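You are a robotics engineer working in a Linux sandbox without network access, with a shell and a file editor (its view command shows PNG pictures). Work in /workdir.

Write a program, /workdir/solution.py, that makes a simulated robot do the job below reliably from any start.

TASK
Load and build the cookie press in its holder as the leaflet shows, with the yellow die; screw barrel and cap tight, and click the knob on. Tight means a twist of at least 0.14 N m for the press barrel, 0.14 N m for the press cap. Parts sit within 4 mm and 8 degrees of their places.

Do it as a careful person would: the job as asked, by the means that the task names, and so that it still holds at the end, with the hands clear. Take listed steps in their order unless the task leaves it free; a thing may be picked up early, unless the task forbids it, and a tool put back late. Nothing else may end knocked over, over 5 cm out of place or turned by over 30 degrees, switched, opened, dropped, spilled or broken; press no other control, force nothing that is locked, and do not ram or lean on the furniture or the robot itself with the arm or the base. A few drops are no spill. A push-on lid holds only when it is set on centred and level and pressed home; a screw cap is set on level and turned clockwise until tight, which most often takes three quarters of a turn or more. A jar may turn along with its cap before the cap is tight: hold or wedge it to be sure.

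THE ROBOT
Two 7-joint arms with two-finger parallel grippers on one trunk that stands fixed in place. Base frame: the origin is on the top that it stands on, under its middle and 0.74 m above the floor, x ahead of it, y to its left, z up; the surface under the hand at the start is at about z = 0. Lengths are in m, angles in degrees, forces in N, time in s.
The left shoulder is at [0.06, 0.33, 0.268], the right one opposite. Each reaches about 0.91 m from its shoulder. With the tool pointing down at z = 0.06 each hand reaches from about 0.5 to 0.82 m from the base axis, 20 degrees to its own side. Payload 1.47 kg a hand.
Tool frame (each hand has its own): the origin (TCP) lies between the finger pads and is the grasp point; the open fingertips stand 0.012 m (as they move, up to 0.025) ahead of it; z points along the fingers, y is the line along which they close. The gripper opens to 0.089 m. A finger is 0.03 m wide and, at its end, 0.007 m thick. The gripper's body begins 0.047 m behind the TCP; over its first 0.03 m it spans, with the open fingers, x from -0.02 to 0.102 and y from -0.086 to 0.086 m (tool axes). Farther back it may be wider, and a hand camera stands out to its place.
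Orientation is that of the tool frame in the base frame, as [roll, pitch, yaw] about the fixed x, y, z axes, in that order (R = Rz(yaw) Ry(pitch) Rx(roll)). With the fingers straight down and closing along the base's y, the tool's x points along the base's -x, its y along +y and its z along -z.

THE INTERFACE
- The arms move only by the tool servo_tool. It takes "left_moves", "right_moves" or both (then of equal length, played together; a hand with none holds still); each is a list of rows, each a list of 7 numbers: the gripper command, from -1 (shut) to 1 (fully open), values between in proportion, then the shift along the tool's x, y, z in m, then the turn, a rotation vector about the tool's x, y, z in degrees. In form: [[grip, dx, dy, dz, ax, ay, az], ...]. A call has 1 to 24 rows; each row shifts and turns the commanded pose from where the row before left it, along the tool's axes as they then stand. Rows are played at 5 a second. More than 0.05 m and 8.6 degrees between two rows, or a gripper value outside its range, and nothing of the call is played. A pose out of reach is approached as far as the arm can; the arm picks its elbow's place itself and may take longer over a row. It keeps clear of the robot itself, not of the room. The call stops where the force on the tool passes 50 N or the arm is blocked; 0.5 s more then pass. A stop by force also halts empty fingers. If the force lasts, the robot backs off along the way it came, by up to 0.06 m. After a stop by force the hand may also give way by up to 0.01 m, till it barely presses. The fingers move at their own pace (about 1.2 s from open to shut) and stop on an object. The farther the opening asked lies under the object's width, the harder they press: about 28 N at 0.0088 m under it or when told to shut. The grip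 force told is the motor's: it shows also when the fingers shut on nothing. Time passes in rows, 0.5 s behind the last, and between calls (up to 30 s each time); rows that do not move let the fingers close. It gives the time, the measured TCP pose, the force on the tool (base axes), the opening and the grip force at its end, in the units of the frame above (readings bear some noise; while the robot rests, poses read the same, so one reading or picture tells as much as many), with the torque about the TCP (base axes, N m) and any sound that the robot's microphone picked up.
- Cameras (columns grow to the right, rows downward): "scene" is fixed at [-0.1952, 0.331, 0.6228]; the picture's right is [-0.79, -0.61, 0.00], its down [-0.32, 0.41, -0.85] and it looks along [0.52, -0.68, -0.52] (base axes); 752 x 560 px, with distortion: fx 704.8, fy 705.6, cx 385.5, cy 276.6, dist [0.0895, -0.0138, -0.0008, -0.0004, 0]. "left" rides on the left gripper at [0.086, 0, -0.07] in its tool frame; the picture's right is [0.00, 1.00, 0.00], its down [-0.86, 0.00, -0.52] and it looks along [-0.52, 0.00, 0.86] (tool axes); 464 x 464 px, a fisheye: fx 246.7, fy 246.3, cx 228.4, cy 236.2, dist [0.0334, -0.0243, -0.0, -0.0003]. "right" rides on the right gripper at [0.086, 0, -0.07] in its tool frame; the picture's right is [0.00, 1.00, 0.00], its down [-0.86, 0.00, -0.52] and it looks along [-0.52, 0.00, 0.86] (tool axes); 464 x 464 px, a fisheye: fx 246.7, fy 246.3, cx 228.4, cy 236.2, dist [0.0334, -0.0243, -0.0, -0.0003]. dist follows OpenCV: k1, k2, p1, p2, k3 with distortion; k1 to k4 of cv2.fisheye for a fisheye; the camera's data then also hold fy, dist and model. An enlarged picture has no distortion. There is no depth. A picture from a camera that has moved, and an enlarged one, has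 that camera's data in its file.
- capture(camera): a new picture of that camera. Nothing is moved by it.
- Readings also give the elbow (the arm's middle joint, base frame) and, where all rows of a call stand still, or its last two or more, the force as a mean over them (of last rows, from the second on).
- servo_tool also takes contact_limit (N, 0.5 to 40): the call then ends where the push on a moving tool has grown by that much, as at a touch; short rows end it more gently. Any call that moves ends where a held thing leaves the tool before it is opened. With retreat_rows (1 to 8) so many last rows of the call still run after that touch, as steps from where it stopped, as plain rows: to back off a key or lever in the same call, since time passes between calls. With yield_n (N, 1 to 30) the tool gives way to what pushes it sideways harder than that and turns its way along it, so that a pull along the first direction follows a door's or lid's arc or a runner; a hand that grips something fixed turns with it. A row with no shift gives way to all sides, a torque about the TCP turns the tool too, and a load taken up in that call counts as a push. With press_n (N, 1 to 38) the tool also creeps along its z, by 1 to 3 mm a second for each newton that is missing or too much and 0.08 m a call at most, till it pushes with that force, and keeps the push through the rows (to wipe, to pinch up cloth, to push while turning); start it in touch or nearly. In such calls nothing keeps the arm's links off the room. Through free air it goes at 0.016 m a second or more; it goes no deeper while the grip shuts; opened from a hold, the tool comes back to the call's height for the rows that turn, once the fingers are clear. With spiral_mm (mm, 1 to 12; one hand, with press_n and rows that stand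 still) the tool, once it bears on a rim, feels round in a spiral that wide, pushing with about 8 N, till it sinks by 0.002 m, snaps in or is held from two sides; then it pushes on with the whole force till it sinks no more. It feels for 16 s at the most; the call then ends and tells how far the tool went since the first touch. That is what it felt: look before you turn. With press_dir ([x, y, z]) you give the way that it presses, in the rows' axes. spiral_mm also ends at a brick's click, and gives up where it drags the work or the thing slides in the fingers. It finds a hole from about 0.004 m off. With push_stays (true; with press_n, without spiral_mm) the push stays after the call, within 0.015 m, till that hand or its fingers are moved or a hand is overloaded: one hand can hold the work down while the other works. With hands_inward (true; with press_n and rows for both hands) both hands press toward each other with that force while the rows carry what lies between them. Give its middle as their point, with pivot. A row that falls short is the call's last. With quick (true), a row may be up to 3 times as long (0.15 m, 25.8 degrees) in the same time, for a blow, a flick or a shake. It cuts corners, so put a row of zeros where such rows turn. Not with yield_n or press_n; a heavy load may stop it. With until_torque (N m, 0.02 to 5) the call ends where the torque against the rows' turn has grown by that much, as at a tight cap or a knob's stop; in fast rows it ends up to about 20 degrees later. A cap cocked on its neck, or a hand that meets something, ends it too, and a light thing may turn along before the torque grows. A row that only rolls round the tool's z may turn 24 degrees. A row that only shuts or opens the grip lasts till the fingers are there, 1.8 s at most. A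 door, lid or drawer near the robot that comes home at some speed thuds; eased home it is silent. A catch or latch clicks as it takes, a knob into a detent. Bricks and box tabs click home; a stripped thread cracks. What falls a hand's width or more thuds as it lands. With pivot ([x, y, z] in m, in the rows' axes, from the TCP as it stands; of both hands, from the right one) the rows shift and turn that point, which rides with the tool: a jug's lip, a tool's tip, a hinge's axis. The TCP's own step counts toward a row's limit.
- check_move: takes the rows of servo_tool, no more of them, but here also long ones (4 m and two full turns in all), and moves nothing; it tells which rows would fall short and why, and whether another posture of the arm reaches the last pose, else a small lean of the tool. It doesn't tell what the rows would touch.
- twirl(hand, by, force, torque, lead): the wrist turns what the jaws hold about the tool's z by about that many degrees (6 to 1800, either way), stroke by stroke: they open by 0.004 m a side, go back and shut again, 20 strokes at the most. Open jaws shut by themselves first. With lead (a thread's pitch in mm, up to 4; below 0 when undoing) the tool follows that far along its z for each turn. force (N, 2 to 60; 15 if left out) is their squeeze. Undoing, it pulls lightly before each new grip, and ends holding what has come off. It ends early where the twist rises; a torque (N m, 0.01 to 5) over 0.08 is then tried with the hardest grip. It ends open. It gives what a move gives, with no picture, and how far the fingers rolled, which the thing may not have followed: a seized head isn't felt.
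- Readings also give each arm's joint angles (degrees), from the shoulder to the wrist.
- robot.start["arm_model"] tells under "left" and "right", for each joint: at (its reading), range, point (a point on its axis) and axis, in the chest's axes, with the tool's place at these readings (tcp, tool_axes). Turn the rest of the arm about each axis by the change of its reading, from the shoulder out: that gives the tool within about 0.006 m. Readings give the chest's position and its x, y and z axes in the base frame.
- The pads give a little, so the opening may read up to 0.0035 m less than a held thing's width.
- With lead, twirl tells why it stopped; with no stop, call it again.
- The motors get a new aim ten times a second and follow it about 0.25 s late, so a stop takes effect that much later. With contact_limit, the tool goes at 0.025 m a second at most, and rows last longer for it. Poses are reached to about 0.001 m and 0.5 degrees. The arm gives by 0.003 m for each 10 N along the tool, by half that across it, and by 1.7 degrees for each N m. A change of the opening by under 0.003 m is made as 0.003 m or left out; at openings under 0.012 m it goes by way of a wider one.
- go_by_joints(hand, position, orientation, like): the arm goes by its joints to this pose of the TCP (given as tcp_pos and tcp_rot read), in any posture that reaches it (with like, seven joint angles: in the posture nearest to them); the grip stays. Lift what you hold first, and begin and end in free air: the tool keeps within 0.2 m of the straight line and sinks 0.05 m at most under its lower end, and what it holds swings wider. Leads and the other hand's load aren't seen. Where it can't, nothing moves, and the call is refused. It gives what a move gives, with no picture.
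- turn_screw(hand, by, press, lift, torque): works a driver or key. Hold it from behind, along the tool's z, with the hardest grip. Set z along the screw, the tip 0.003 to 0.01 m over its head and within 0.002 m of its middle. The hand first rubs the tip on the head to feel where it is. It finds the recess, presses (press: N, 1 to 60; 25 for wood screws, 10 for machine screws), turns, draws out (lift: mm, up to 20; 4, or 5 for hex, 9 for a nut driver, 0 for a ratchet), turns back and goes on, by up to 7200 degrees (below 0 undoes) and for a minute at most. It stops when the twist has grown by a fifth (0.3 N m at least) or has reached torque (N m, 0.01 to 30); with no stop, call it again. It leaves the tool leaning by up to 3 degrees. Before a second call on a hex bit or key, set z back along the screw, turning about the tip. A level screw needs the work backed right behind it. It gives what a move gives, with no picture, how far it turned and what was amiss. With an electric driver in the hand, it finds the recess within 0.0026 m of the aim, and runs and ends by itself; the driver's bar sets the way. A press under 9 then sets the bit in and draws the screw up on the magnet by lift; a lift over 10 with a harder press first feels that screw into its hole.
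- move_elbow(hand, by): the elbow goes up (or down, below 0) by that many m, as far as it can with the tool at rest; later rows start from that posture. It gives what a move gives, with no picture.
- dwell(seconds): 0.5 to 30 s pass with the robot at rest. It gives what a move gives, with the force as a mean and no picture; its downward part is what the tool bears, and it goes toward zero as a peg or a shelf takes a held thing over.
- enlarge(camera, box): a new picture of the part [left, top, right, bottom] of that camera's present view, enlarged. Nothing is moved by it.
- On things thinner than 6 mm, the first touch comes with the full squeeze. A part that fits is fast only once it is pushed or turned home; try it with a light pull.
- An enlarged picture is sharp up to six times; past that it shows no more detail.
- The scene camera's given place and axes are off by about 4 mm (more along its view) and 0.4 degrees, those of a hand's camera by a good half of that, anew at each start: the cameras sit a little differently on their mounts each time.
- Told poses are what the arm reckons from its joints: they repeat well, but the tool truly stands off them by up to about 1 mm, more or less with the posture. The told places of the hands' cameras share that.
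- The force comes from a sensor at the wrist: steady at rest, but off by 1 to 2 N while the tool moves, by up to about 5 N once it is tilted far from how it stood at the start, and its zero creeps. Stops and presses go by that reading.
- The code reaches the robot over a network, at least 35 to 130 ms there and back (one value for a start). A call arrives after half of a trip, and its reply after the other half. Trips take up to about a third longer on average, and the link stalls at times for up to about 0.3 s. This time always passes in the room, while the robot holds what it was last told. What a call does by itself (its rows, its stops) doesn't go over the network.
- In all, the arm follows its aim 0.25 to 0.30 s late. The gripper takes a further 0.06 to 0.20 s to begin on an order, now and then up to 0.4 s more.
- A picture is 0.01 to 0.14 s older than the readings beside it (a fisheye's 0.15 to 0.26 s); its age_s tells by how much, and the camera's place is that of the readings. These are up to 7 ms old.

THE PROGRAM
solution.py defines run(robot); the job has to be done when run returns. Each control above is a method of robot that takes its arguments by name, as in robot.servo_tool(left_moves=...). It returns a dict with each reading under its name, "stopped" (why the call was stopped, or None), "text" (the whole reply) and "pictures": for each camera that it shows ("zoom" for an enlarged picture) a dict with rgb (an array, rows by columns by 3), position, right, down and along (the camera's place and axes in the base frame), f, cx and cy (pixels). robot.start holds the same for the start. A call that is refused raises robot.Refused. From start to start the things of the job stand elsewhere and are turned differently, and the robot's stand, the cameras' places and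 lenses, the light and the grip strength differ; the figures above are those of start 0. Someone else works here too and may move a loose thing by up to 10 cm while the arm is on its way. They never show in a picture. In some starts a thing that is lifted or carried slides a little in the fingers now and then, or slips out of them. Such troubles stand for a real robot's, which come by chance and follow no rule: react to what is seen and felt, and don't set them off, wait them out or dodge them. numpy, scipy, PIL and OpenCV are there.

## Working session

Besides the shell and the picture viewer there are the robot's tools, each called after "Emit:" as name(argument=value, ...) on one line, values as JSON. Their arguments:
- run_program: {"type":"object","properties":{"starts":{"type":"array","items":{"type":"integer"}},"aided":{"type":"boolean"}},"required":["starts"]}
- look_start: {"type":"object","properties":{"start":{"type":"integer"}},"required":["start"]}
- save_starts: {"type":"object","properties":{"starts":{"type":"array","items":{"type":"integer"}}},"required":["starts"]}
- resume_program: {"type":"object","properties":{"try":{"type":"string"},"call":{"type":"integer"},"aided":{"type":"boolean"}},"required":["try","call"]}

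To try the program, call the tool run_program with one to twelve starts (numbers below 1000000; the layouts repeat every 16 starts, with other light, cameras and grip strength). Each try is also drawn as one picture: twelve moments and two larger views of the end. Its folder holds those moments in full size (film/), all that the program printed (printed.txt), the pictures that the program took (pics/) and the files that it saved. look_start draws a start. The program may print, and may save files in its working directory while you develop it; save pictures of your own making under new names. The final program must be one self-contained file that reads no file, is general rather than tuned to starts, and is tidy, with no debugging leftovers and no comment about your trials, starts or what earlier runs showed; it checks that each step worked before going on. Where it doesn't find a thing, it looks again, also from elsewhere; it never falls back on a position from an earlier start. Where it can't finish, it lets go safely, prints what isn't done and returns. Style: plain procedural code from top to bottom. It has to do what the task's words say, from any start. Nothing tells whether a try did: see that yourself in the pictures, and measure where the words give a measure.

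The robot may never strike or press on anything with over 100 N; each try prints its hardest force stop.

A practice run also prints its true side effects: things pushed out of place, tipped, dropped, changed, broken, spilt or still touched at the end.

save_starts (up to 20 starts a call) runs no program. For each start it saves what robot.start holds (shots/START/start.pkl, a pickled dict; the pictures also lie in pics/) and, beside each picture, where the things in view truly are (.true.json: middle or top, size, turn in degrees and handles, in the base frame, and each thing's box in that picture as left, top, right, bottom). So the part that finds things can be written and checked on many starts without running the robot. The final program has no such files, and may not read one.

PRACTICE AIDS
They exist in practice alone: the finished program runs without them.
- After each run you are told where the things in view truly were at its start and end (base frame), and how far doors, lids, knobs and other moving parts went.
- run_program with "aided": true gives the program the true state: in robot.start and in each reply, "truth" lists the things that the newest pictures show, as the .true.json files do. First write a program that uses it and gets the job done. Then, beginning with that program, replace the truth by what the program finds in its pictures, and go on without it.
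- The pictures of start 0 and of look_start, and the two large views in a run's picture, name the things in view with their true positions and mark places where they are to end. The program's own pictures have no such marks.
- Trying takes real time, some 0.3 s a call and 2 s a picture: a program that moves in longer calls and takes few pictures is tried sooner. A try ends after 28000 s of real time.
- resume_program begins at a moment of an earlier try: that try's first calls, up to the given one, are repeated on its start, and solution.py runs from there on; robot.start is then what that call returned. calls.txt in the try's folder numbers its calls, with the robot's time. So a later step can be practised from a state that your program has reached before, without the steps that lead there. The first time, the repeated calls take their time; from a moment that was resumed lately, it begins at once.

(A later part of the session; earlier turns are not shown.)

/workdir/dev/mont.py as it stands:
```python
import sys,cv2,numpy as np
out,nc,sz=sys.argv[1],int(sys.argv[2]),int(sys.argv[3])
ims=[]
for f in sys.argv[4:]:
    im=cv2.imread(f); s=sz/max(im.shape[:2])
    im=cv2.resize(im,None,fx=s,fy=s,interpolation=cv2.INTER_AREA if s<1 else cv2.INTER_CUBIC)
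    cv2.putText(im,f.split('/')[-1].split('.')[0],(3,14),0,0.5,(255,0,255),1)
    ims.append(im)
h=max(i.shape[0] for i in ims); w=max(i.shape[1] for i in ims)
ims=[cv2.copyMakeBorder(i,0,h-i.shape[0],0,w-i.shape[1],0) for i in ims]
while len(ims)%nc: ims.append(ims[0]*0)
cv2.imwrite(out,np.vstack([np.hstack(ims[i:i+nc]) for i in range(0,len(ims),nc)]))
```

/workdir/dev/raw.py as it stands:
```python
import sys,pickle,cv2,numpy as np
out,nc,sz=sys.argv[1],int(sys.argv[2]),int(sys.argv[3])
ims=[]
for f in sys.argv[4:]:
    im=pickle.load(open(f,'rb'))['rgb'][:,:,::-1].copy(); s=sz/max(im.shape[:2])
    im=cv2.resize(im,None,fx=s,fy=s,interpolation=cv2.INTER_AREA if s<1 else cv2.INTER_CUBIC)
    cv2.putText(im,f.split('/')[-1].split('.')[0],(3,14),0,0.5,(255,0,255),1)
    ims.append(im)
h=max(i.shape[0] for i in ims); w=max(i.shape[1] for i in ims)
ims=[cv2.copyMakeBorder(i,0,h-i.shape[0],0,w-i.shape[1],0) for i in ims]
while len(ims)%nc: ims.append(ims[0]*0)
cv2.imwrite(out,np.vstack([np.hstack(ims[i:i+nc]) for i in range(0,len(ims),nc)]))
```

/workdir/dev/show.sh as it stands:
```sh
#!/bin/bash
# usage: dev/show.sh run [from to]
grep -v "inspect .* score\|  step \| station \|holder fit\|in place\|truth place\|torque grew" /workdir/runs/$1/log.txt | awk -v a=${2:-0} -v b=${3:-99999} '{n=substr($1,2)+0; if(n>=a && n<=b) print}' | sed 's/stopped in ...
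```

Emit:
run_program(starts=[2,3,5,7,8,10], aided=true)

```text
start 2: the program ran to its end; ended at 527 s after 383 calls; force stops 0; side effects: none; picture: runs/023_start2/film.png
truly, at the start (base frame, m): press ring middle [0.16, -0.442, 0.011], turned -18.0 degrees; press die middle [0.283, -0.394, 0.004], turned 157.0 degrees; cocoa dough middle [0.43, -0.28, 0.014], turned -14.0 degrees; vanilla dough middle [0.359, -0.458, 0.014], turned 14.0 degrees; press piston middle [0.142, -0.259, 0.035], turned 35.0 degrees; press barrel middle [0.417, -0.182, 0.022], turned 83.0 degrees; press cap middle [0.389, -0.56, 0.008], turned 155.0 degrees; press knob middle [0.419, -0.378, 0.012], turned 19.0 degrees; round mould cup middle [0.408, 0.045, 0.015], turned -90.0 degrees; leaflet middle [0.614, -0.295, 0.133], turned -90.0 degrees; hexagon mould cup middle [0.328, 0.045, 0.015], turned -106.0 degrees; press die middle [0.343, -0.09, 0.004], turned -90.0 degrees; square mould cup middle [0.248, 0.053, 0.015], turned -98.0 degrees; press die middle [0.258, -0.09, 0.004], turned -90.0 degrees; mould button middle [0.438, 0.13, 0.008], turned -90.0 degrees; mould button middle [0.243, 0.112, 0.008], turned -90.0 degrees
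truly, at the end (base frame, m): press ring middle [0.328, -0.289, 0.023], turned 30.0 degrees; press die middle [0.328, -0.289, 0.02], turned 137.0 degrees; cocoa dough middle [0.43, -0.28, 0.014], turned -14.0 degrees; vanilla dough middle [0.359, -0.458, 0.014], turned 14.0 degrees; press piston middle [0.142, -0.259, 0.035], turned 35.0 degrees; press barrel middle [0.22, -0.206, 0.023], turned -90.0 degrees; press cap middle [0.389, -0.56, 0.008], turned 155.0 degrees; press knob middle [0.419, -0.378, 0.012], turned 19.0 degrees; square stamp middle [0.408, 0.427, 0.032], turned -81.0 degrees; round stamp middle [0.328, 0.435, 0.032], turned -90.0 degrees; leaflet middle [0.622, 0.24, 0.133], turned -90.0 degrees; hexagon stamp middle [0.248, 0.435, 0.032], turned -72.0 degrees; mould spring middle [0.243, 0.23, 0.01], turned -90.0 degrees; mould button middle [0.438, 0.13, 0.008], turned -90.0 degrees; mould button middle [0.243, 0.17, 0.008], turned -90.0 degrees; mould button middle [0.243, 0.112, 0.008], turned -90.0 degrees
Missed the barrel
Looking for the barrel
The barrel's thread doesn't take; turning it end for end
Refused: it found no way there; nothing moved
Refused: it found no way there; nothing moved
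Refused: it found no way there; nothing moved
Refused: it found no way there; nothing moved
Refused: it found no way there; nothing moved
Refused: it found no way there; nothing moved
Refused: it found no way there; nothing moved
Refused: it found no way there; nothing moved
Refused: it found no way there; nothing moved
Refused: it found no way there; nothing moved
Refused: it found no way there; nothing moved
Refused: it found no way there; nothing moved
Refused: it found no way there; nothing moved
Refused: it found no way there; nothing moved
Refused: it found no way there; nothing moved
Refused: it found no way there; nothing moved
Refused: it found no way there; nothing moved
Refused: it found no way there; nothing moved
Refused: it found no way there; nothing moved
Refused: it found no way there; nothing moved
Refused: it found no way there; nothing moved
Refused: it found no way there; nothing moved
Refused: it found no way there; nothing moved
Refused: it found no way there; nothing moved
Refused: it found no way there; nothing moved
Refused: it found no way there; nothing moved
Refused: it found no way there; nothing moved
Refused: it found no way there; nothing moved
Refused: it found no way there; nothing moved
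Refused: it found no way there; nothing moved
Refused: it found no way there; nothing moved
Refused: it found no way there; nothing moved
Refused: it found no way there; nothing moved
Refused: it found no way there; nothing moved
Refused: it found no way there; nothing moved
Refused: it found no way there; nothing moved
Refused: it found no way there; nothing moved
Refused: it found no way there; nothing moved
Refused: it found no way there; nothing moved
Refused: it found no way there; nothing moved
Refused: it found no way there; nothing moved
Refused: it found no way there; nothing moved
Refused: it found no way there; nothing moved
Refused: it found no way there; nothing moved
Refused: it found no way there; nothing moved
Not fitted: barrel, cocoa, vanilla, piston, cap, knob

start 3: the program ran to its end; ended at 513 s after 356 calls; force stops 0; side effects: none; picture: runs/023_start3/film.png
truly, at the start (base frame, m): press ring middle [0.361, -0.457, 0.011], turned 60.0 degrees; press die middle [0.42, -0.227, 0.004], turned -25.0 degrees; cocoa dough middle [0.196, -0.367, 0.014], turned 43.0 degrees; vanilla dough middle [0.466, -0.484, 0.014], turned 154.0 degrees; press piston middle [0.274, -0.413, 0.035], turned 18.0 degrees; press barrel middle [0.439, -0.35, 0.022], turned -164.0 degrees; press cap middle [0.315, -0.176, 0.008], turned -61.0 degrees; press knob middle [0.134, -0.428, 0.012], turned -107.0 degrees; round mould cup middle [0.408, 0.045, 0.015], turned -90.0 degrees; press die middle [0.343, -0.09, 0.004], turned -90.0 degrees; hexagon mould cup middle [0.328, 0.045, 0.015], turned -106.0 degrees; leaflet middle [0.622, -0.29, 0.133], turned -90.0 degrees; press die middle [0.258, -0.09, 0.004], turned -90.0 degrees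; mould button middle [0.438, 0.13, 0.008], turned -90.0 degrees; square mould cup middle [0.248, 0.053, 0.015], turned -98.0 degrees; mould button middle [0.243, 0.112, 0.008], turned -90.0 degrees
truly, at the end (base frame, m): press ring middle [0.328, -0.29, 0.023], turned 30.0 degrees; press die middle [0.331, -0.291, 0.024], turned -6.0 degrees; cocoa dough middle [0.196, -0.367, 0.014], turned 43.0 degrees; vanilla dough middle [0.466, -0.484, 0.014], turned 154.0 degrees; press piston middle [0.274, -0.413, 0.035], turned 18.0 degrees; press barrel middle [0.22, -0.207, 0.023], turned -90.0 degrees; press cap middle [0.315, -0.176, 0.008], turned -61.0 degrees; press knob middle [0.134, -0.428, 0.012], turned -107.0 degrees; square stamp middle [0.408, 0.427, 0.032], turned -81.0 degrees; round stamp middle [0.328, 0.435, 0.032], turned -90.0 degrees; leaflet middle [0.622, 0.24, 0.133], turned -90.0 degrees; hexagon stamp middle [0.248, 0.435, 0.032], turned -72.0 degrees; mould spring middle [0.243, 0.23, 0.01], turned -90.0 degrees; mould button middle [0.438, 0.13, 0.008], turned -90.0 degrees; mould button middle [0.243, 0.17, 0.008], turned -90.0 degrees; mould button middle [0.243, 0.112, 0.008], turned -90.0 degrees
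g moved
Refused: it found no way there; nothing moved
Refused: it found no way there; nothing moved
Refused: it found no way there; nothing moved
Refused: it found no way there; nothing moved
Refused: it found no way there; nothing moved
Refused: it found no way there; nothing moved
Refused: it found no way there; nothing moved
Refused: it found no way there; nothing moved
Refused: it found no way there; nothing moved
Refused: it found no way there; nothing moved
Refused: it found no way there; nothing moved
Refused: it found no way there; nothing moved
Refused: it found no way there; nothing moved
Refused: it found no way there; nothing moved
Refused: it found no way there; nothing moved
Refused: it found no way there; nothing moved
Refused: it found no way there; nothing moved
Refused: it found no way there; nothing moved
Refused: it found no way there; nothing moved
Refused: it found no way there; nothing moved
Refused: it found no way there; nothing moved
Refused: it found no way there; nothing moved
Refused: it found no way there; nothing moved
Refused: it found no way there; nothing moved
Refused: it found no way there; nothing moved
Refused: it found no way there; nothing moved
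Refused: it found no way there; nothing moved
Refused: it found no way there; nothing moved
Refused: it found no way there; nothing moved
Refused: it found no way there; nothing moved
Refused: it found no way there; nothing moved
Refused: it found no way there; nothing moved
Refused: it found no way there; nothing moved
Refused: it found no way there; nothing moved
Refused: it found no way there; nothing moved
Refused: it found no way there; nothing moved
Refused: it found no way there; nothing moved
Refused: it found no way there; nothing moved
Refused: it found no way there; nothing moved
Refused: it found no way there; nothing moved
Refused: it found no way there; nothing moved
Refused: it found no way there; nothing moved
Refused: it found no way there; nothing moved
Refused: it found no way there; nothing moved
Refused: it found no way there; nothing moved
Refused: it found no way there; nothing moved
Refused: it found no way there; nothing moved
Refused: it found no way there; nothing moved
Refused: it found no way there; nothing moved
Refused: it found no way there; nothing moved
Refused: it found no way there; nothing moved
Refused: it found no way there; nothing moved
Refused: it found no way there; nothing moved
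Not fitted: barrel, cocoa, vanilla, piston, cap, knob

start 5: the program ran to its end; ended at 441 s after 294 calls; force stops 0; side effects: none; picture: runs/023_start5/film.png
truly, at the start (base frame, m): press ring middle [0.189, -0.07, 0.011], turned -123.0 degrees; press die middle [0.181, -0.31, 0.004], turned 64.0 degrees; cocoa dough middle [0.458, -0.259, 0.014], turned 133.0 degrees; vanilla dough middle [0.279, -0.399, 0.014], turned -164.0 degrees; press piston middle [0.453, -0.331, 0.035], turned -34.0 degrees; press barrel middle [0.301, -0.072, 0.022], turned 72.0 degrees; press cap middle [0.358, -0.43, 0.008], turned -169.0 degrees; press knob middle [0.441, -0.038, 0.012], turned -160.0 degrees; leaflet middle [0.603, -0.192, 0.133], turned -90.0 degrees; press die middle [0.343, 0.01, 0.004], turned -90.0 degrees; round mould cup middle [0.408, 0.145, 0.015], turned -90.0 degrees; press die middle [0.258, 0.01, 0.004], turned -90.0 degrees; hexagon mould cup middle [0.328, 0.145, 0.015], turned -106.0 degrees; mould button middle [0.438, 0.23, 0.008], turned -90.0 degrees; square mould cup middle [0.248, 0.153, 0.015], turned -98.0 degrees; mould button middle [0.243, 0.212, 0.008], turned -90.0 degrees
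truly, at the end (base frame, m): press ring middle [0.329, -0.19, 0.023], turned 30.0 degrees; press die middle [0.181, -0.31, 0.004], turned 64.0 degrees; cocoa dough middle [0.458, -0.259, 0.014], turned 133.0 degrees; vanilla dough middle [0.279, -0.399, 0.014], turned -164.0 degrees; press piston middle [0.453, -0.331, 0.035], turned -34.0 degrees; press barrel middle [0.301, -0.072, 0.022], turned 72.0 degrees; press cap middle [0.358, -0.43, 0.008], turned -169.0 degrees; press knob middle [0.441, -0.038, 0.012], turned -160.0 degrees; leaflet middle [0.622, 0.34, 0.133], turned -90.0 degrees; mould button middle [0.438, 0.23, 0.008], turned -90.0 degrees; mould spring middle [0.243, 0.33, 0.01], turned -90.0 degrees; mould button middle [0.243, 0.27, 0.008], turned -90.0 degrees; round mould cup middle [0.408, 0.145, 0.015], turned -90.0 degrees; hexagon mould cup middle [0.328, 0.145, 0.015], turned -106.0 degrees; mould button middle [0.243, 0.212, 0.008], turned -90.0 degrees; square stamp middle [0.408, 0.527, 0.032], turned -81.0 degrees
Missed the die
Looking for the die
Missed the die
Looking for the die
Missed the die
Looking for the die
Missed the die
Looking for the die
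Missed the die
Not fitted: die, barrel, cocoa, vanilla, piston, cap, knob

start 7: the program ran to its end; ended at 1715 s after 1094 calls; force stops 0; side effects: pm button was pushed out of place; picture: runs/023_start7/film.png
truly, at the start (base frame, m): press ring middle [0.113, -0.016, 0.011], turned 45.0 degrees; press die middle [0.111, -0.196, 0.004], turned 34.0 degrees; cocoa dough middle [0.473, -0.043, 0.014], turned 165.0 degrees; vanilla dough middle [0.388, -0.301, 0.014], turned 178.0 degrees; press piston middle [0.362, -0.363, 0.035], turned -39.0 degrees; press barrel middle [0.246, -0.18, 0.022], turned 63.0 degrees; press cap middle [0.28, -0.353, 0.008], turned -155.0 degrees; press knob middle [0.208, -0.363, 0.012], turned -77.0 degrees; leaflet middle [0.621, -0.163, 0.133], turned -90.0 degrees; press die middle [0.343, 0.01, 0.004], turned -90.0 degrees; round mould cup middle [0.408, 0.145, 0.015], turned -90.0 degrees; hexagon mould cup middle [0.328, 0.145, 0.015], turned -106.0 degrees; mould button middle [0.438, 0.23, 0.008], turned -90.0 degrees; press die middle [0.258, 0.01, 0.004], turned -90.0 degrees; square mould cup middle [0.248, 0.153, 0.015], turned -98.0 degrees; leaflet middle [0.622, 0.34, 0.133], turned -90.0 degrees
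truly, at the end (base frame, m): press ring middle [0.415, 0.251, 0.011], turned -128.0 degrees; press die middle [0.416, 0.251, 0.008], turned -27.0 degrees; cocoa dough middle [0.414, 0.252, 0.026], turned 128.0 degrees; vanilla dough middle [0.415, 0.25, 0.054], turned -149.0 degrees; press piston middle [0.415, 0.251, 0.103], turned 106.0 degrees; press barrel middle [0.415, 0.251, 0.057], turned 51.0 degrees; press cap middle [0.415, 0.251, 0.099], turned -6.0 degrees; press knob middle [0.415, 0.251, 0.14], turned 71.0 degrees; leaflet middle [0.622, 0.34, 0.133], turned -90.0 degrees; mould button middle [0.458, 0.247, 0.008], turned -132.0 degrees; mould spring middle [0.243, 0.33, 0.01], turned -90.0 degrees; mould button middle [0.243, 0.27, 0.008], turned -90.0 degrees; round mould cup middle [0.408, 0.145, 0.015], turned -90.0 degrees; hexagon mould cup middle [0.328, 0.145, 0.015], turned -106.0 degrees; mould button middle [0.243, 0.212, 0.008], turned -90.0 degrees; square stamp middle [0.408, 0.527, 0.032], turned -81.0 degrees
Stopped on the way: stopped (left hand): the held thing left the tool; the commanded pose is now the measured one
The die has slipped out
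Looking for the die
Refused: it found no way there; nothing moved
Refused: it found no way there; nothing moved
Refused: it found no way there; nothing moved
Refused: it found no way there; nothing moved
Refused: it found no way there; nothing moved
Refused: it found no way there; nothing moved
Refused: it found no way there; nothing moved
Refused: it found no way there; nothing moved
Refused: it found no way there; nothing moved
Looking for the knob
Looking for the knob
Looking for the knob
Looking for the knob
Looking for the knob
Looking for the knob
Looking for the knob
Looking for the knob
Looking for the knob
Looking for the knob
Looking for the knob
Looking for the knob
Looking for the knob
Looking for the knob
Looking for the knob
Looking for the knob
Not fitted: knob

start 8: the program ran to its end; ended at 859 s after 641 calls; force stops 0; side effects: none; picture: runs/023_start8/film.png
truly, at the start (base frame, m): press ring middle [0.135, -0.089, 0.011], turned 139.0 degrees; press die middle [0.331, -0.189, 0.004], turned -52.0 degrees; cocoa dough middle [0.366, -0.119, 0.014], turned 126.0 degrees; vanilla dough middle [0.247, -0.048, 0.014], turned 165.0 degrees; press piston middle [0.212, -0.297, 0.035], turned -79.0 degrees; press barrel middle [0.34, 0.064, 0.022], turned 100.0 degrees; press cap middle [0.029, -0.125, 0.008], turned 84.0 degrees; press knob middle [0.285, -0.489, 0.012], turned 4.0 degrees; leaflet middle [0.524, -0.185, 0.133], turned -90.0 degrees; press die middle [0.243, 0.01, 0.004], turned -90.0 degrees; round mould cup middle [0.308, 0.145, 0.015], turned -90.0 degrees; hexagon mould cup middle [0.228, 0.145, 0.015], turned -106.0 degrees; press die middle [0.158, 0.01, 0.004], turned -90.0 degrees; mould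 button middle [0.338, 0.23, 0.008], turned -90.0 degrees
truly, at the end (base frame, m): press ring middle [0.228, -0.19, 0.023], turned -90.0 degrees; press die middle [0.3, -0.309, 0.004], turned 26.0 degrees; cocoa dough middle [0.366, -0.119, 0.014], turned 126.0 degrees; vanilla dough middle [0.247, -0.048, 0.014], turned 165.0 degrees; press piston middle [0.21, -0.296, 0.035], turned -78.0 degrees; press barrel middle [0.34, 0.064, 0.022], turned 100.0 degrees; press cap middle [0.029, -0.125, 0.008], turned 84.0 degrees; press knob middle [0.285, -0.489, 0.012], turned 4.0 degrees; leaflet middle [0.522, 0.34, 0.133], turned -90.0 degrees; mould button middle [0.338, 0.23, 0.008], turned -90.0 degrees; round mould cup middle [0.308, 0.145, 0.015], turned -90.0 degrees; square stamp middle [0.308, 0.527, 0.032], turned -81.0 degrees; hexagon mould cup middle [0.228, 0.145, 0.015], turned -106.0 degrees; mould spring middle [0.143, 0.33, 0.01], turned -90.0 degrees; mould button middle [0.143, 0.27, 0.008], turned -90.0 degrees; round stamp middle [0.228, 0.535, 0.032], turned -90.0 degrees
Missed the ring
Looking for the ring
Looking for the ring
Looking for the ring
Stopped on the way: stopped (left hand): the held thing left the tool; the commanded pose is now the measured one
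The ring has slipped out
Looking for the ring
Stopped on the way: stopped (left hand): the held thing left the tool; the commanded pose is now the measured one
The die has slipped out
Looking for the die
Not fitted: die, barrel, cocoa, vanilla, piston, cap, knob

start 10: the program ran to its end; ended at 492 s after 345 calls; force stops 0; side effects: none; picture: runs/023_start10/film.png
truly, at the start (base frame, m): press ring middle [0.145, -0.05, 0.011], turned -62.0 degrees; press die middle [0.063, -0.176, 0.004], turned -164.0 degrees; cocoa dough middle [0.081, 0.084, 0.014], turned 72.0 degrees; vanilla dough middle [0.367, -0.186, 0.014], turned -169.0 degrees; press piston middle [0.358, -0.273, 0.035], turned -68.0 degrees; press barrel middle [0.341, 0.042, 0.022], turned -24.0 degrees; press cap middle [0.31, -0.413, 0.008], turned -80.0 degrees; press knob middle [0.265, -0.231, 0.012], turned 99.0 degrees; leaflet middle [0.525, -0.162, 0.133], turned -90.0 degrees; press die middle [0.243, 0.06, 0.004], turned -90.0 degrees; round mould cup middle [0.308, 0.195, 0.015], turned -90.0 degrees; hexagon mould cup middle [0.228, 0.195, 0.015], turned -106.0 degrees; mould button middle [0.338, 0.28, 0.008], turned -90.0 degrees; press die middle [0.158, 0.06, 0.004], turned -90.0 degrees
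truly, at the end (base frame, m): press ring middle [0.228, -0.14, 0.023], turned -93.0 degrees; press die middle [0.228, -0.14, 0.02], turned -32.0 degrees; cocoa dough middle [0.056, 0.179, 0.014], turned 70.0 degrees; vanilla dough middle [0.367, -0.186, 0.014], turned -169.0 degrees; press piston middle [0.358, -0.273, 0.035], turned -68.0 degrees; press barrel middle [0.228, -0.14, 0.069], turned -97.0 degrees; press cap middle [0.31, -0.413, 0.008], turned -80.0 degrees; press knob middle [0.265, -0.231, 0.012], turned 99.0 degrees; leaflet middle [0.522, 0.39, 0.133], turned -90.0 degrees; mould button middle [0.338, 0.28, 0.008], turned -90.0 degrees; round mould cup middle [0.308, 0.195, 0.015], turned -90.0 degrees; hexagon mould cup middle [0.228, 0.195, 0.015], turned -106.0 degrees; mould button middle [0.143, 0.32, 0.008], turned -90.0 degrees; mould spring middle [0.143, 0.38, 0.01], turned -90.0 degrees; mould button middle [0.143, 0.262, 0.008], turned -90.0 degrees; square stamp middle [0.308, 0.577, 0.032], turned -81.0 degrees
The barrel has slipped out
Looking for the barrel
Missed the cocoa
Looking for the cocoa
Refused: it found no way there; nothing moved
Refused: it found no way there; nothing moved
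Refused: it found no way there; nothing moved
Refused: it found no way there; nothing moved
Refused: it found no way there; nothing moved
Refused: it found no way there; nothing moved
Refused: it found no way there; nothing moved
Refused: it found no way there; nothing moved
Refused: it found no way there; nothing moved
Refused: it found no way there; nothing moved
Refused: it found no way there; nothing moved
Refused: it found no way there; nothing moved
Not fitted: cocoa, vanilla, piston, cap, knob
```

```bash
cd /workdir; W=150 dev/show.sh 023_start2 100 | uniq -f1 | head -60
```

```text
[103] felt ring 0.4 l [0.3277, -0.2898, 0.0578] yaw -89.6 F [-0.1, -0.2, 0.5] Tz -0.01 w 0.0441 0.0 STOP19 
[107] ==== die 158.5
[107] pick die right lean -0 [-16. -45.   0. 170.   0.  55. -46.]
[115]    truth inspect die error [-1.  -0.2  0. ] tilt 0 yaw 157.0 
[126] gripped r [0.2825, -0.3946, 0.0276] yaw 30.2 F [-0.2, -0.3, 0.1] Tz 0.0 w 0.0409 24.1  
[129]    truth hold die error [-0.4 -0.2  0.9] tilt 0 yaw 128.0 true slide [ 0.4 -0.2  0.9]
[135] lowered die to 31.5 r [0.3269, -0.2892, 0.0583] yaw 0.4 F [-0.8, -0.2, 1.2] Tz 0.0 w 0.0403 23.7 STOP16 
[140] felt die 0.1 r [0.3277, -0.2894, 0.0484] yaw 0.4 F [-0.3, -0.3, -0.1] Tz -0.01 w 0.0 19.3 STOP19 
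[144] ==== barrel 210.5
[144] pick barrel right lean -45 [   2.   -5.   -2.  147.   58.   56. -131.]
[148]    truth inspect barrel error [-0.8 -0.7  0.2] tilt 90 yaw 83.0 
[159] gripped r [0.4157, -0.19, 0.0304] yaw 83.6 F [0.5, -0.7, -0.3] Tz 0.03 w 0.0452 24.2  
[163]    truth hold barrel error [ 0.9 -0.1 -0.1] tilt 179 yaw 0.0 true slide [-0.7 -0.1  0.6]
[165] set down 0.3 r [0.2274, -0.2094, 0.0521] yaw 0.0 F [-0.2, -1.3, 0.6] Tz -0.14 w 0.0452 24.7 STOP14 
[167] pick barrel left lean -0 [ 49.  22.  28.  98. -12.  62.   6.]
[175]    truth inspect barrel error [ 0.4 -0.1  0. ] tilt 180 yaw 0.0 
[186] gripped l [0.2194, -0.21, 0.0777] yaw -74.9 F [0.1, 0.4, -0.3] Tz -0.01 w 0.0 20.1  
[187] missed l [0.2194, -0.21, 0.0776] yaw -74.9 F [0.2, 0.3, 0.0] Tz -0.01 w 0.0603 0.1  
[187] PRINT Missed the barrel
[188] ==== barrel 281.0
[188] PRINT Looking for the barrel
[212] things vanilla 359 -458 1; cap 387 -560 1; cocoa 430 -280 1; knob 420 -378 1; piston 410 434 1; barrel 131 -225 0;
[212] pick barrel right lean 30 [ 73. -39.   0. 165.  -8.  83. -14.]
[216]    truth inspect barrel error [-0.9  0.7  0. ] tilt 180 yaw 0.0 
[216] pick barrel left lean -0 [ 57.  16.  28. 106.  -9.  60.  13.]
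[224]    truth inspect barrel error [-0.3 -0.8  0. ] tilt 180 yaw 0.0 
[233] gripped l [0.1329, -0.2008, 0.0785] yaw -75.0 F [0.0, 0.2, 0.1] Tz -0.01 w 0.0447 24.2  
[237]    truth hold barrel error [-2.7  0.3 11.6] tilt 174 yaw 72.0 true slide [ 2.7  0.3 11.6]
[243] lowered barrel to 44.4 l [0.3284, -0.2899, 0.1227] yaw 0.1 F [0.3, 0.0, 0.6] Tz 0.0 w 0.0447 24.1 STOP10 
[248] lowered barrel to 44.8 l [0.3303, -0.2897, 0.1231] yaw 0.1 F [-0.2, -0.4, 1.3] Tz -0.01 w 0.0447 23.8 STOP3  
[253] lowered barrel to 45.0 l [0.3297, -0.2882, 0.1233] yaw -0.3 F [0.0, 0.5, 0.7] Tz 0.0 w 0.0447 23.8 STOP3  
[258] lowered barrel to 44.3 l [0.3274, -0.2886, 0.1226] yaw -0.1 F [0.0, 0.1, 0.1] Tz 0.0 w 0.0447 23.9 STOP3  
[263] lowered barrel to 43.7 l [0.326, -0.2898, 0.122] yaw -0.1 F [-0.3, 0.1, 0.3] Tz -0.01 w 0.0447 23.6 STOP3  
[268] lowered barrel to 44.2 l [0.3271, -0.2917, 0.1225] yaw 0.0 F [-0.9, 1.1, 0.5] Tz 0.0 w 0.0447 23.5 STOP3  
[273] lowered barrel to 44.4 l [0.328, -0.2909, 0.1227] yaw -0.1 F [-0.9, 0.6, 0.4] Tz -0.01 w 0.0447 23.3 STOP3  
[277]    truth hold barrel error [-1.4  0.8 11. ] tilt 175 yaw 52.0 true slide [ 1.6  0.2 11. ]
[279] set down 13.3 l [0.2193, -0.2103, 0.0916] yaw -20.2 F [0.1, 0.1, 0.2] Tz 0.0 w 0.0447 23.9 STOP8  
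[281] ==== barrel 397.3
[281] pick barrel left lean -0 [ 49.  22.  28.  98. -12.  62.  61.]
[284]    truth inspect barrel error [ 0.1 -0.1  0. ] tilt 180 yaw 52.0 
[295] gripped l [0.2258, -0.2119, 0.0779] yaw -20.0 F [0.2, 0.4, 0.0] Tz 0.0 w 0.0447 24.4  
[299]    truth hold barrel error [ 0.5  0.4 -0.8] tilt 180 yaw 71.0 true slide [-0.5  0.4 -0.8]
[305] lowered barrel to 27.7 l [0.3284, -0.2899, 0.106] yaw 0.2 F [0.0, 0.0, -0.6] Tz 0.0 w 0.0447 24.6  
[305] PRINT The barrel's thread doesn't take; turning it end for end
[308]    truth hold barrel error [ 0.2  0.5 -0.7] tilt 180 yaw 52.0 true slide [-0.   0.5 -0.7]
[310] set down -0.3 l [0.2199, -0.2107, 0.078] yaw -19.9 F [0.1, 0.0, 0.4] Tz 0.0 w 0.0447 24.2 STOP16 
[312] ==== barrel 440.9
[312] pick barrel left lean 45 [ 58.  27.  -1. 101.  49.  70.  57.]
[316]    truth inspect barrel error [ 0.3 -0.8  0. ] tilt 180 yaw 52.0 
[326] gripped l [0.227, -0.2078, 0.0528] yaw 25.0 F [-0.2, 1.6, 2.0] Tz 0.04 w 0.0447 23.6  
[330]    truth hold barrel error [ 1.1  0.4 -0.6] tilt 90 yaw -90.0 true slide [ 1.2 -0.4  0.4]
[332] set down 0.1 l [0.2279, -0.2103, 0.0301] yaw 180.0 F [0.1, -0.3, -0.5] Tz 0.01 w 0.0447 24.2 STOP14 
[334] pick barrel left lean -45 [ 44.  39.  58. 105. -78.  84. 131.]
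[337] PRINT Refused: it found no way there; nothing moved
[339] pick barrel left lean -45 [ 44.  39.  58. 105. -78.  84. 131.]
[340] PRINT Refused: it found no way there; nothing moved
[342] pick barrel left lean -45 [ 44.  39.  58. 105. -78.  84. 131.]
[343] PRINT Refused: it found no way there; nothing moved
[345] pick barrel left lean -45 [ 44.  39.  58. 105. -78.  84. 131.]
[346] PRINT Refused: it found no way there; nothing moved
```

```bash
cd /workdir; W=150 dev/show.sh 023_start7 | uniq -f1 | grep -v "truth\|stroke" | sed -n '1,200p' | grep -n "" | sed -n '8,16p;30,85p'
```

```text
8:[96] lowered ring to 17.7 r [0.3277, -0.1886, 0.0512] yaw 150.0 F [0.4, -0.7, 0.2] Tz -0.01 w 0.054 26.6 STOP16 
9:[101] felt ring 0.4 r [0.3278, -0.1887, 0.0578] yaw 150.0 F [-0.1, -0.5, 0.7] Tz 0.01 w 0.0441 0.2 STOP18 
10:[105] ==== die 164.5
11:[105] pick die left lean -0 [ 31.  31.  61. 110. -32.  58.  47.]
12:[124] gripped l [0.1093, -0.1951, 0.0271] yaw -60.1 F [0.3, 0.0, 0.6] Tz 0.01 w 0.0403 26.9  
13:[127] STOPPED go_by_joints stopped (left hand): the held thing left the tool; the commanded pose is now the measured one
14:[127] PRINT Stopped on the way: stopped (left hand): the held thing left the tool; the commanded pose is now the measured one
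15:[127] PRINT The die has slipped out
16:[127] ==== die 199.1
30:[229] set down 1.5 r [0.2197, -0.1325, 0.0528] yaw 160.0 F [-0.2, 0.1, 0.6] Tz -0.03 w 0.0451 26.8 STOP15 
31:[231] pick barrel right lean -0 [  12.  -55.   37.  159.   31.   72. -150.]
32:[246] gripped r [0.2102, -0.1292, 0.0785] yaw 174.9 F [-0.2, -0.2, 0.3] Tz -0.01 w 0.0447 26.9  
33:[255] lowered barrel to 31.0 r [0.3275, -0.189, 0.1093] yaw 165.0 F [-0.4, -0.6, 0.3] Tz -0.01 w 0.0447 27.3 STOP16 
34:[296] felt barrel 0.0 r [0.3279, -0.1887, 0.1371] yaw 152.8 F [-0.6, -0.4, 0.6] Tz -0.01 w 0.038 0.1 STOP20 
35:[297] ==== cocoa 469.0
36:[297] pick cocoa right lean -0 [  35.   12.    0.  116.    0.   52. -115.]
37:[310] gripped r [0.4736, -0.042, 0.0423] yaw 149.7 F [-0.6, -0.8, 1.1] Tz -0.01 w 0.0313 2.4  
38:[316] lowered cocoa to 97.8 r [0.3275, -0.189, 0.1392] yaw 15.1 F [-0.4, -0.4, -0.3] Tz -0.01 w 0.0313 2.3  
39:[321] ==== vanilla 507.0
40:[321] pick vanilla right lean -0 [  5. -21.   0. 152.   0.  49. -70.]
41:[335] gripped r [0.387, -0.3, 0.042] yaw 75.2 F [-0.5, -0.6, 1.0] Tz -0.01 w 0.0309 2.9  
42:[344] lowered vanilla to 97.9 r [0.3269, -0.1889, 0.1393] yaw 15.0 F [-0.2, -0.5, -0.3] Tz -0.01 w 0.0309 2.7  
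43:[349] ==== piston 545.5
44:[349] pick piston right lean -0 [ -6. -30.  -0. 153.   0.  57. -66.]
45:[361] gripped r [0.3612, -0.3628, 0.0748] yaw 60.1 F [-0.5, -0.8, -0.1] Tz -0.01 w 0.0101 27.8  
46:[371] lowered piston to 79.5 r [0.328, -0.1886, 0.1544] yaw 120.1 F [-0.2, -1.5, 0.6] Tz -0.01 w 0.0101 27.6 STOP8 
47:[376] ==== cap 583.0
48:[376] pick cap right lean -0 [-39. -56.  37. 170.  33.  64. -92.]
49:[391] gripped r [0.2793, -0.3519, 0.0236] yaw 60.0 F [-0.6, -0.7, 0.5] Tz -0.01 w 0.054 26.6  
50:[402] lowered cap to 107.2 r [0.3272, -0.1894, 0.1312] yaw 120.0 F [-0.4, -0.6, -0.3] Tz -0.01 w 0.0536 26.3  
51:[445] felt cap 0.3 r [0.3274, -0.1887, 0.144] yaw -61.8 F [-0.5, -0.5, 1.0] Tz -0.02 w 0.03 0.7 STOP19 
52:[450] ==== knob 698.6
53:[450] pick knob right lean -30 [ 12. -38.   1. 166. -16.  79. 154.]
54:[464] gripped r [0.2102, -0.3597, 0.031] yaw -134.7 F [-0.1, -0.5, 0.8] Tz -0.04 w 0.0315 27.9  
55:[469] set down 0.1 r [0.3311, -0.319, 0.0311] yaw -140.1 F [-0.2, -0.8, 1.2] Tz -0.05 w 0.0315 27.5 STOP15 
56:[471] handover right [  1. -37.  22. 145.  14.  71. 119.] [  36.   27.   -4.  131.  106.   85. -158.] 0.022720470057561303
57:[483] rod pinched r [0.3275, -0.1887, 0.1656] yaw -105.0 F [-0.4, -0.5, 0.7] Tz -0.02 w 0.0101 27.6  
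58:[484] rod lifted r [0.3276, -0.1888, 0.1836] yaw -105.0 F [-0.5, -0.7, -0.1] Tz -0.03 w 0.0101 27.9  
59:[494] helper in l [0.3301, -0.1804, 0.1395] yaw -110.3 F [0.0, 0.5, 0.3] Tz -0.04 w 0.0304 0.1  
60:[495] helper shut l [0.3298, -0.1804, 0.1395] yaw -112.6 F [-1.0, 0.6, 0.4] Tz -0.01 w 0.0097 27.7  
61:[497] helper alone l [0.3301, -0.1804, 0.1394] yaw -109.3 F [0.1, 0.6, 0.2] Tz -0.05 w 0.0097 27.9  
62:[498] pick knob right lean -0 [  2. -34.  -0. 163.   0.  50. 112.]
63:[508] ==== knob 784.6
64:[508] pick knob left lean 30 [ 60.  67.  52.  45. -75.  94. -69.]
65:[529] gripped l [0.3159, -0.3238, 0.0308] yaw -164.6 F [0.5, -0.2, 0.7] Tz 0.04 w 0.0319 27.9  
66:[532] PRINT Refused: it found no way there; nothing moved
67:[544] set down 0.6 l [0.3769, -0.3062, 0.0301] yaw -19.5 F [0.7, -0.3, 0.9] Tz -0.03 w 0.0315 28.1 STOP14 
68:[546] handover right [  1. -37.  22. 145.  14.  71. 104.] [  42.   20.   -4.  145.  127.   80. -166.] 0.022826236310455248
69:[565] rod pinched r [0.3273, -0.1884, 0.1652] yaw -89.5 F [-0.4, -0.6, 0.4] Tz -0.02 w 0.0101 27.5  
70:[566] rod lifted r [0.3279, -0.189, 0.1849] yaw -90.1 F [-0.6, 0.1, -0.1] Tz -0.03 w 0.0101 27.9  
71:[576] helper in l [0.3272, -0.1792, 0.1394] yaw -83.6 F [0.4, 0.1, 0.8] Tz -0.11 w 0.0296 0.1  
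72:[577] helper shut l [0.3275, -0.1791, 0.1392] yaw -85.3 F [0.7, -0.2, 0.5] Tz -0.06 w 0.0097 27.7  
73:[579] helper alone l [0.3273, -0.179, 0.1392] yaw -83.8 F [0.2, 0.4, 0.7] Tz -0.05 w 0.0097 27.8  
74:[580] pick knob right lean -0 [  3. -19.   0. 153.   0.  46.  99.]
75:[590] ==== knob 902.3
76:[590] pick knob right lean -45 [ -2. -40.   5. 177. -90.  12. 108.]
77:[606] gripped r [0.3746, -0.305, 0.0306] yaw -21.1 F [0.3, -0.3, 0.5] Tz 0.0 w 0.0315 27.9  
78:[614] set down 1.8 r [0.3239, -0.3315, 0.0325] yaw -120.2 F [-0.2, 0.1, 0.8] Tz -0.04 w 0.0315 27.5 STOP14 
79:[616] handover right [  1. -37.  22. 145.  14.  71. 104.] [  42.   20.   -4.  145.  127.   80. -166.] 0.022789460180657972
80:[628] rod pinched r [0.327, -0.1886, 0.1658] yaw -90.1 F [0.1, -0.1, 0.4] Tz -0.02 w 0.0101 28.0  
81:[629] rod lifted r [0.3276, -0.189, 0.1846] yaw -90.1 F [-0.1, -0.2, 0.2] Tz -0.03 w 0.0101 27.7  
82:[639] helper in l [0.3271, -0.1799, 0.139] yaw -84.3 F [0.2, 0.2, 0.7] Tz -0.08 w 0.0296 0.0  
83:[640] helper shut l [0.3272, -0.1799, 0.1391] yaw -87.1 F [0.1, 0.2, 0.6] Tz -0.06 w 0.0097 27.7  
84:[642] helper alone l [0.3272, -0.1799, 0.1389] yaw -84.0 F [0.0, 0.2, 0.5] Tz -0.04 w 0.0097 28.0  
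85:[643] pick knob right lean -0 [  2. -34.  -0. 163.   0.  50. 107.]
```

```bash
cd /workdir; W=170 dev/show.sh 023_start7 497 860 | uniq -f1 | grep -v "stroke\|helper \|rod " | head -60; python3 dev/mont.py v/a.png 4 330 $(ls runs/023_start7/d{5,6,7}*_inspect_knob.jpg | head -8)
```

```text
[498]    truth snap cap error [-0.5  1.1 -0. ] tilt 0 yaw -90.0 
[498] pick knob right lean -0 [  2. -34.  -0. 163.   0.  50. 112.]
[501]    truth inspect knob error [1.4 2.1 3.9] tilt 0 yaw -82.0 
[508] ==== knob 784.6
[508] pick knob left lean 30 [ 60.  67.  52.  45. -75.  94. -69.]
[518]    truth inspect knob error [2.7 1.6 3.9] tilt 0 yaw -82.0 
[529] gripped l [0.3159, -0.3238, 0.0308] yaw -164.6 F [0.5, -0.2, 0.7] Tz 0.04 w 0.0319 27.9  
[532] PRINT Refused: it found no way there; nothing moved
[542]    truth hold knob error [-3.6  1.4 -3.5] tilt 85 yaw 70.0 true slide [5.1 0.  1.1]
[544] set down 0.6 l [0.3769, -0.3062, 0.0301] yaw -19.5 F [0.7, -0.3, 0.9] Tz -0.03 w 0.0315 28.1 STOP14 
[546] handover right [  1. -37.  22. 145.  14.  71. 104.] [  42.   20.   -4.  145.  127.   80. -166.] 0.022826236310455248
[571]    truth snap cap error [-0.6  1.4 -0. ] tilt 0 yaw -90.0 
[580]    truth snap cap error [-0.5  1.1 -0. ] tilt 0 yaw -89.0 
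[580] pick knob right lean -0 [  3. -19.   0. 153.   0.  46.  99.]
[583]    truth inspect knob error [-0.5  1.1 -0.1] tilt 90 yaw 70.0 
[590] ==== knob 902.3
[590] pick knob right lean -45 [ -2. -40.   5. 177. -90.  12. 108.]
[595]    truth inspect knob error [ 0.3  1.3 -0.1] tilt 90 yaw 70.0 
[606] gripped r [0.3746, -0.305, 0.0306] yaw -21.1 F [0.3, -0.3, 0.5] Tz 0.0 w 0.0315 27.9  
[612]    truth hold knob error [0.6 0.7 0.5] tilt 5 yaw -32.0 true slide [ 1.   0.2 -0.2]
[614] set down 1.8 r [0.3239, -0.3315, 0.0325] yaw -120.2 F [-0.2, 0.1, 0.8] Tz -0.04 w 0.0315 27.5 STOP14 
[616] handover right [  1. -37.  22. 145.  14.  71. 104.] [  42.   20.   -4.  145.  127.   80. -166.] 0.022789460180657972
[634]    truth snap cap error [-0.6  0.4 -0. ] tilt 0 yaw -89.0 
[643]    truth snap cap error [-0.5  1.1 -0. ] tilt 0 yaw -89.0 
[643] pick knob right lean -0 [  2. -34.  -0. 163.   0.  50. 107.]
[646]    truth inspect knob error [-0.6  1.4 -0. ] tilt 0 yaw -31.0 
[655] gripped r [0.3296, -0.3212, 0.0302] yaw -105.0 F [-0.1, -0.1, 0.4] Tz -0.03 w 0.0319 28.1  
[658]    truth hold knob error [0.3 0.4 0.6] tilt 0 yaw -17.0 true slide [0.4 0.3 0.6]
[660] lowered knob to 164.1 r [0.3279, -0.1891, 0.1937] yaw -90.1 F [-0.2, -0.1, 0.2] Tz -0.02 w 0.0319 27.6 STOP17 
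[666] lowered knob to 164.0 r [0.3293, -0.1894, 0.1936] yaw -90.1 F [-0.2, 0.0, 0.1] Tz -0.03 w 0.0319 28.1 STOP7 
[672] lowered knob to 156.5 r [0.3286, -0.1871, 0.1861] yaw -90.0 F [-0.2, -0.9, 1.2] Tz -0.02 w 0.0319 27.3 STOP9 
[673] press 155.9 r [0.3297, -0.1869, 0.1855] yaw -90.1 F [-4.9, -2.9, 15.2] Tz -0.04 w 0.0319 27.9  
[674] press 154.7 r [0.3295, -0.1867, 0.1843] yaw -90.1 F [-5.1, -2.7, 16.8] Tz -0.04 w 0.0315 27.7  
[675] press 146.5 r [0.33, -0.1855, 0.1761] yaw -90.0 F [-6.5, -3.3, 17.8] Tz -0.03 w 0.0315 27.8  snap
[678] STOPPED servo_tool STOP2held thing left the tool; the commanded pose is now the measured one
[679] knob down 148.3 r [0.3291, -0.1801, 0.1779] yaw -89.9 F [0.6, -0.5, 1.8] Tz -0.04 w 0.0315 27.7 STOP3 
[684] HEARD thud
[688] ==== knob 1049.1
[688] PRINT Looking for the knob
[713] things knob 420 268 1;
[713] PRINT Looking for the knob
[738] things knob 421 269 1;
[738] PRINT Looking for the knob
[763] things knob 421 266 1;
[763] PRINT Looking for the knob
[788] things knob 421 267 1;
[788] PRINT Looking for the knob
[814] things knob 421 268 1;
[814] PRINT Looking for the knob
[839] things knob 421 269 1;
[839] PRINT Looking for the knobls: cannot access 'runs/023_start7/d7*_inspect_knob.jpg': No such file or directory
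```

View /workdir/v/a.png

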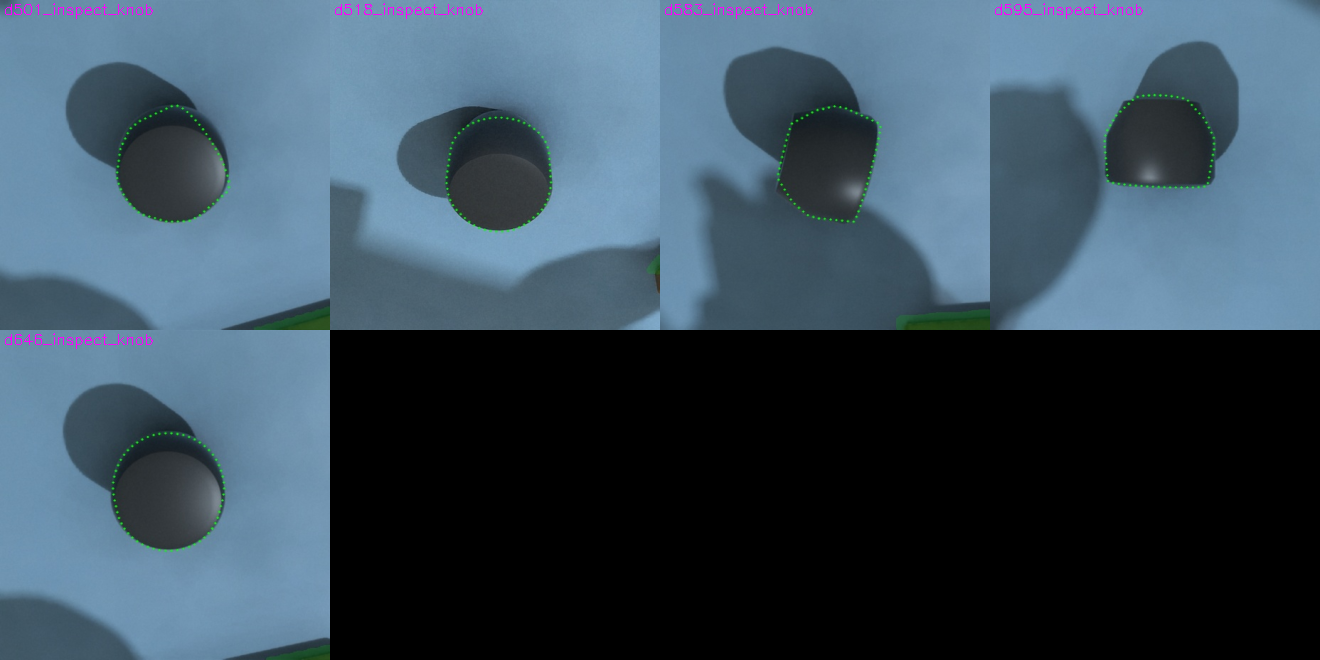

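```bash
cd /workdir; awk '{n=substr($1,2)+0; if(n>=672 && n<=690) print}' runs/023_start7/log.txt | cut -c1-220; sed -n 672,688p runs/023_start7/calls.txt | cut -c1-150; grep -h -A1 "\] press " runs/021_start[0146]/log.txt | cut -c1-150; grep -h "knob down" runs/021_start[0146]/log.txt | cut -c1-120
```

```text
[672] lowered knob to 156.5 r [0.3286, -0.1871, 0.1861] yaw -90.0 F [-0.2, -0.9, 1.2] Tz -0.02 w 0.0319 27.3 stopped in row 9 (right hand): the force 
[673] press 155.9 r [0.3297, -0.1869, 0.1855] yaw -90.1 F [-4.9, -2.9, 15.2] Tz -0.04 w 0.0319 27.9  
[673]    helper l [0.3288, -0.1781, 0.1351] yaw -72.9 F [2.6, 0.3, 0.8] Tz 0.02 w 0.0097 28.3  
[674] press 154.7 r [0.3295, -0.1867, 0.1843] yaw -90.1 F [-5.1, -2.7, 16.8] Tz -0.04 w 0.0315 27.7  
[674]    helper l [0.3288, -0.1782, 0.135] yaw -73.0 F [2.8, 0.0, 0.9] Tz 0.03 w 0.0097 27.9  
[675] press 146.5 r [0.33, -0.1855, 0.1761] yaw -90.0 F [-6.5, -3.3, 17.8] Tz -0.03 w 0.0315 27.8  snap
[675]    helper l [0.3292, -0.1781, 0.1351] yaw -68.7 F [3.2, 0.0, 0.7] Tz 0.05 w 0.0097 28.2  snap
[678] STOPPED servo_tool stopped in row 2 (right hand): the held thing left the tool; the commanded pose is now the measured one
[679] knob down 148.3 r [0.3291, -0.1801, 0.1779] yaw -89.9 F [0.6, -0.5, 1.8] Tz -0.04 w 0.0315 27.7 stopped in row 3 (right hand): the force 
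[684] HEARD thud
[688] in place knob 0.00
[688]    truth place knob error [ -87.5 -439.9   13. ] tilt 0 yaw 71.0 
[688] ==== knob 1049.1
[688] PRINT Looking for the knob
672 1039.0 s servo_tool
673 1041.0 s go_by_joints
674 1043.0 s go_by_joints
675 1045.0 s go_by_joints
676 1046.6 s servo_tool
677 1047.9 s go_by_joints
678 1049.1 s go_by_joints
679 1049.3 s enlarge
680 1051.7 s servo_tool
681 1056.1 s go_by_joints
682 1059.0 s go_by_joints
683 1059.1 s capture
684 1061.2 s go_by_joints
685 1061.3 s capture
686 1063.9 s go_by_joints
687 1064.0 s capture
688 1066.7 s go_by_joints
[491] press 154.5 r [0.3302, -0.1898, 0.1841] yaw -104.9 F [-3.7, 0.6, 13.8] Tz 0.01 w 0.0316 27.8  
[491]    helper l [0.3323, -0.1799, 0.1341] yaw -95.3 F [3.4, 0.8, -4.8] Tz -0.08 w 0.0097 28.1  
[492] press 154.1 r [0.3311, -0.189, 0.1837] yaw -104.9 F [-5.5, -0.6, 17.6] Tz 0.01 w 0.0316 28.1  
[492]    helper l [0.3328, -0.1795, 0.1342] yaw -86.3 F [4.1, 1.0, -5.5] Tz -0.07 w 0.0097 28.2  
[493] press 151.1 r [0.3314, -0.1888, 0.1807] yaw -104.9 F [-7.9, -0.7, 22.7] Tz -0.03 w 0.0316 27.8  snap
[493]    helper l [0.3333, -0.1797, 0.1339] yaw -78.2 F [4.9, 0.1, -6.2] Tz 0.01 w 0.0097 28.2  snap
--
[649] press 155.1 r [0.3295, -0.1865, 0.1847] yaw -119.9 F [-3.6, -0.4, 12.8] Tz -0.01 w 0.0315 27.7  
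[649]    helper l [0.3335, -0.1792, 0.1336] yaw -123.8 F [1.6, -0.6, -5.3] Tz 0.16 w 0.0095 28.3  
[650] press 154.6 r [0.33, -0.1864, 0.1842] yaw -119.9 F [-5.1, -0.9, 17.6] Tz -0.01 w 0.0315 28.6  
[650]    helper l [0.3338, -0.1792, 0.1335] yaw -118.1 F [2.2, -0.8, -5.6] Tz 0.17 w 0.0095 28.4  
[651] press 147.6 r [0.3303, -0.1858, 0.1772] yaw -120.0 F [-4.4, -0.2, 18.7] Tz -0.04 w 0.0315 28.2  snap
[651]    helper l [0.3338, -0.1793, 0.1335] yaw -120.8 F [2.3, -1.3, -5.7] Tz 0.22 w 0.0095 27.9  snap
--
[613] press 154.6 r [0.3298, -0.1878, 0.1842] yaw -90.0 F [-3.9, -0.3, 14.1] Tz -0.01 w 0.0317 27.8  
[613]    helper l [0.3284, -0.1791, 0.1346] yaw -76.3 F [2.5, -1.3, -4.3] Tz 0.08 w 0.0095 27.6  
[614] press 152.6 r [0.3296, -0.188, 0.1822] yaw -90.0 F [-4.5, -0.5, 16.4] Tz -0.02 w 0.0317 27.7  snap
[614]    helper l [0.3285, -0.1793, 0.1345] yaw -73.9 F [2.9, -2.0, -4.8] Tz 0.09 w 0.0095 27.8  snap
--
[604] press 156.6 r [0.2786, -0.1377, 0.1862] yaw -119.9 F [-2.7, -2.2, 15.4] Tz -0.02 w 0.0316 24.4  
[604]    helper l [0.2833, -0.1298, 0.1352] yaw -108.0 F [1.1, 2.1, -11.8] Tz 0.13 w 0.0095 24.9  
[605] press 155.0 r [0.2791, -0.1374, 0.1846] yaw -119.9 F [-3.1, -2.0, 17.3] Tz -0.02 w 0.0316 24.7  snap
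[605]    helper l [0.2842, -0.1295, 0.1343] yaw -111.1 F [1.3, 2.0, -13.6] Tz 0.16 w 0.0095 25.1  snap
[497] knob down 137.9 r [0.3293, -0.1906, 0.1675] yaw -105.0 F [-0.1, 0.5, 0.7] Tz 0.0 w 0.0316 28.0 stopped in row 7 (r
[655] knob down 133.3 r [0.329, -0.187, 0.1629] yaw -120.0 F [0.1, 0.8, 0.5] Tz 0.01 w 0.0315 27.5 stopped in row 7 (rig
[618] knob down 138.4 r [0.3282, -0.1889, 0.168] yaw -90.0 F [-0.5, -0.1, 0.8] Tz -0.01 w 0.0317 27.9 stopped in row 8 (
[609] knob down 140.0 r [0.2781, -0.1392, 0.1696] yaw -119.9 F [-0.4, 0.0, 0.2] Tz -0.01 w 0.0316 24.9 stopped in row 9 
```

```bash
cd /workdir; python3 dev/raw.py v/a.png 2 640 runs/023_start7/d634_snap_cap.pkl runs/023_start7/d658_hold_knob.pkl
```

```text
(no output)
```

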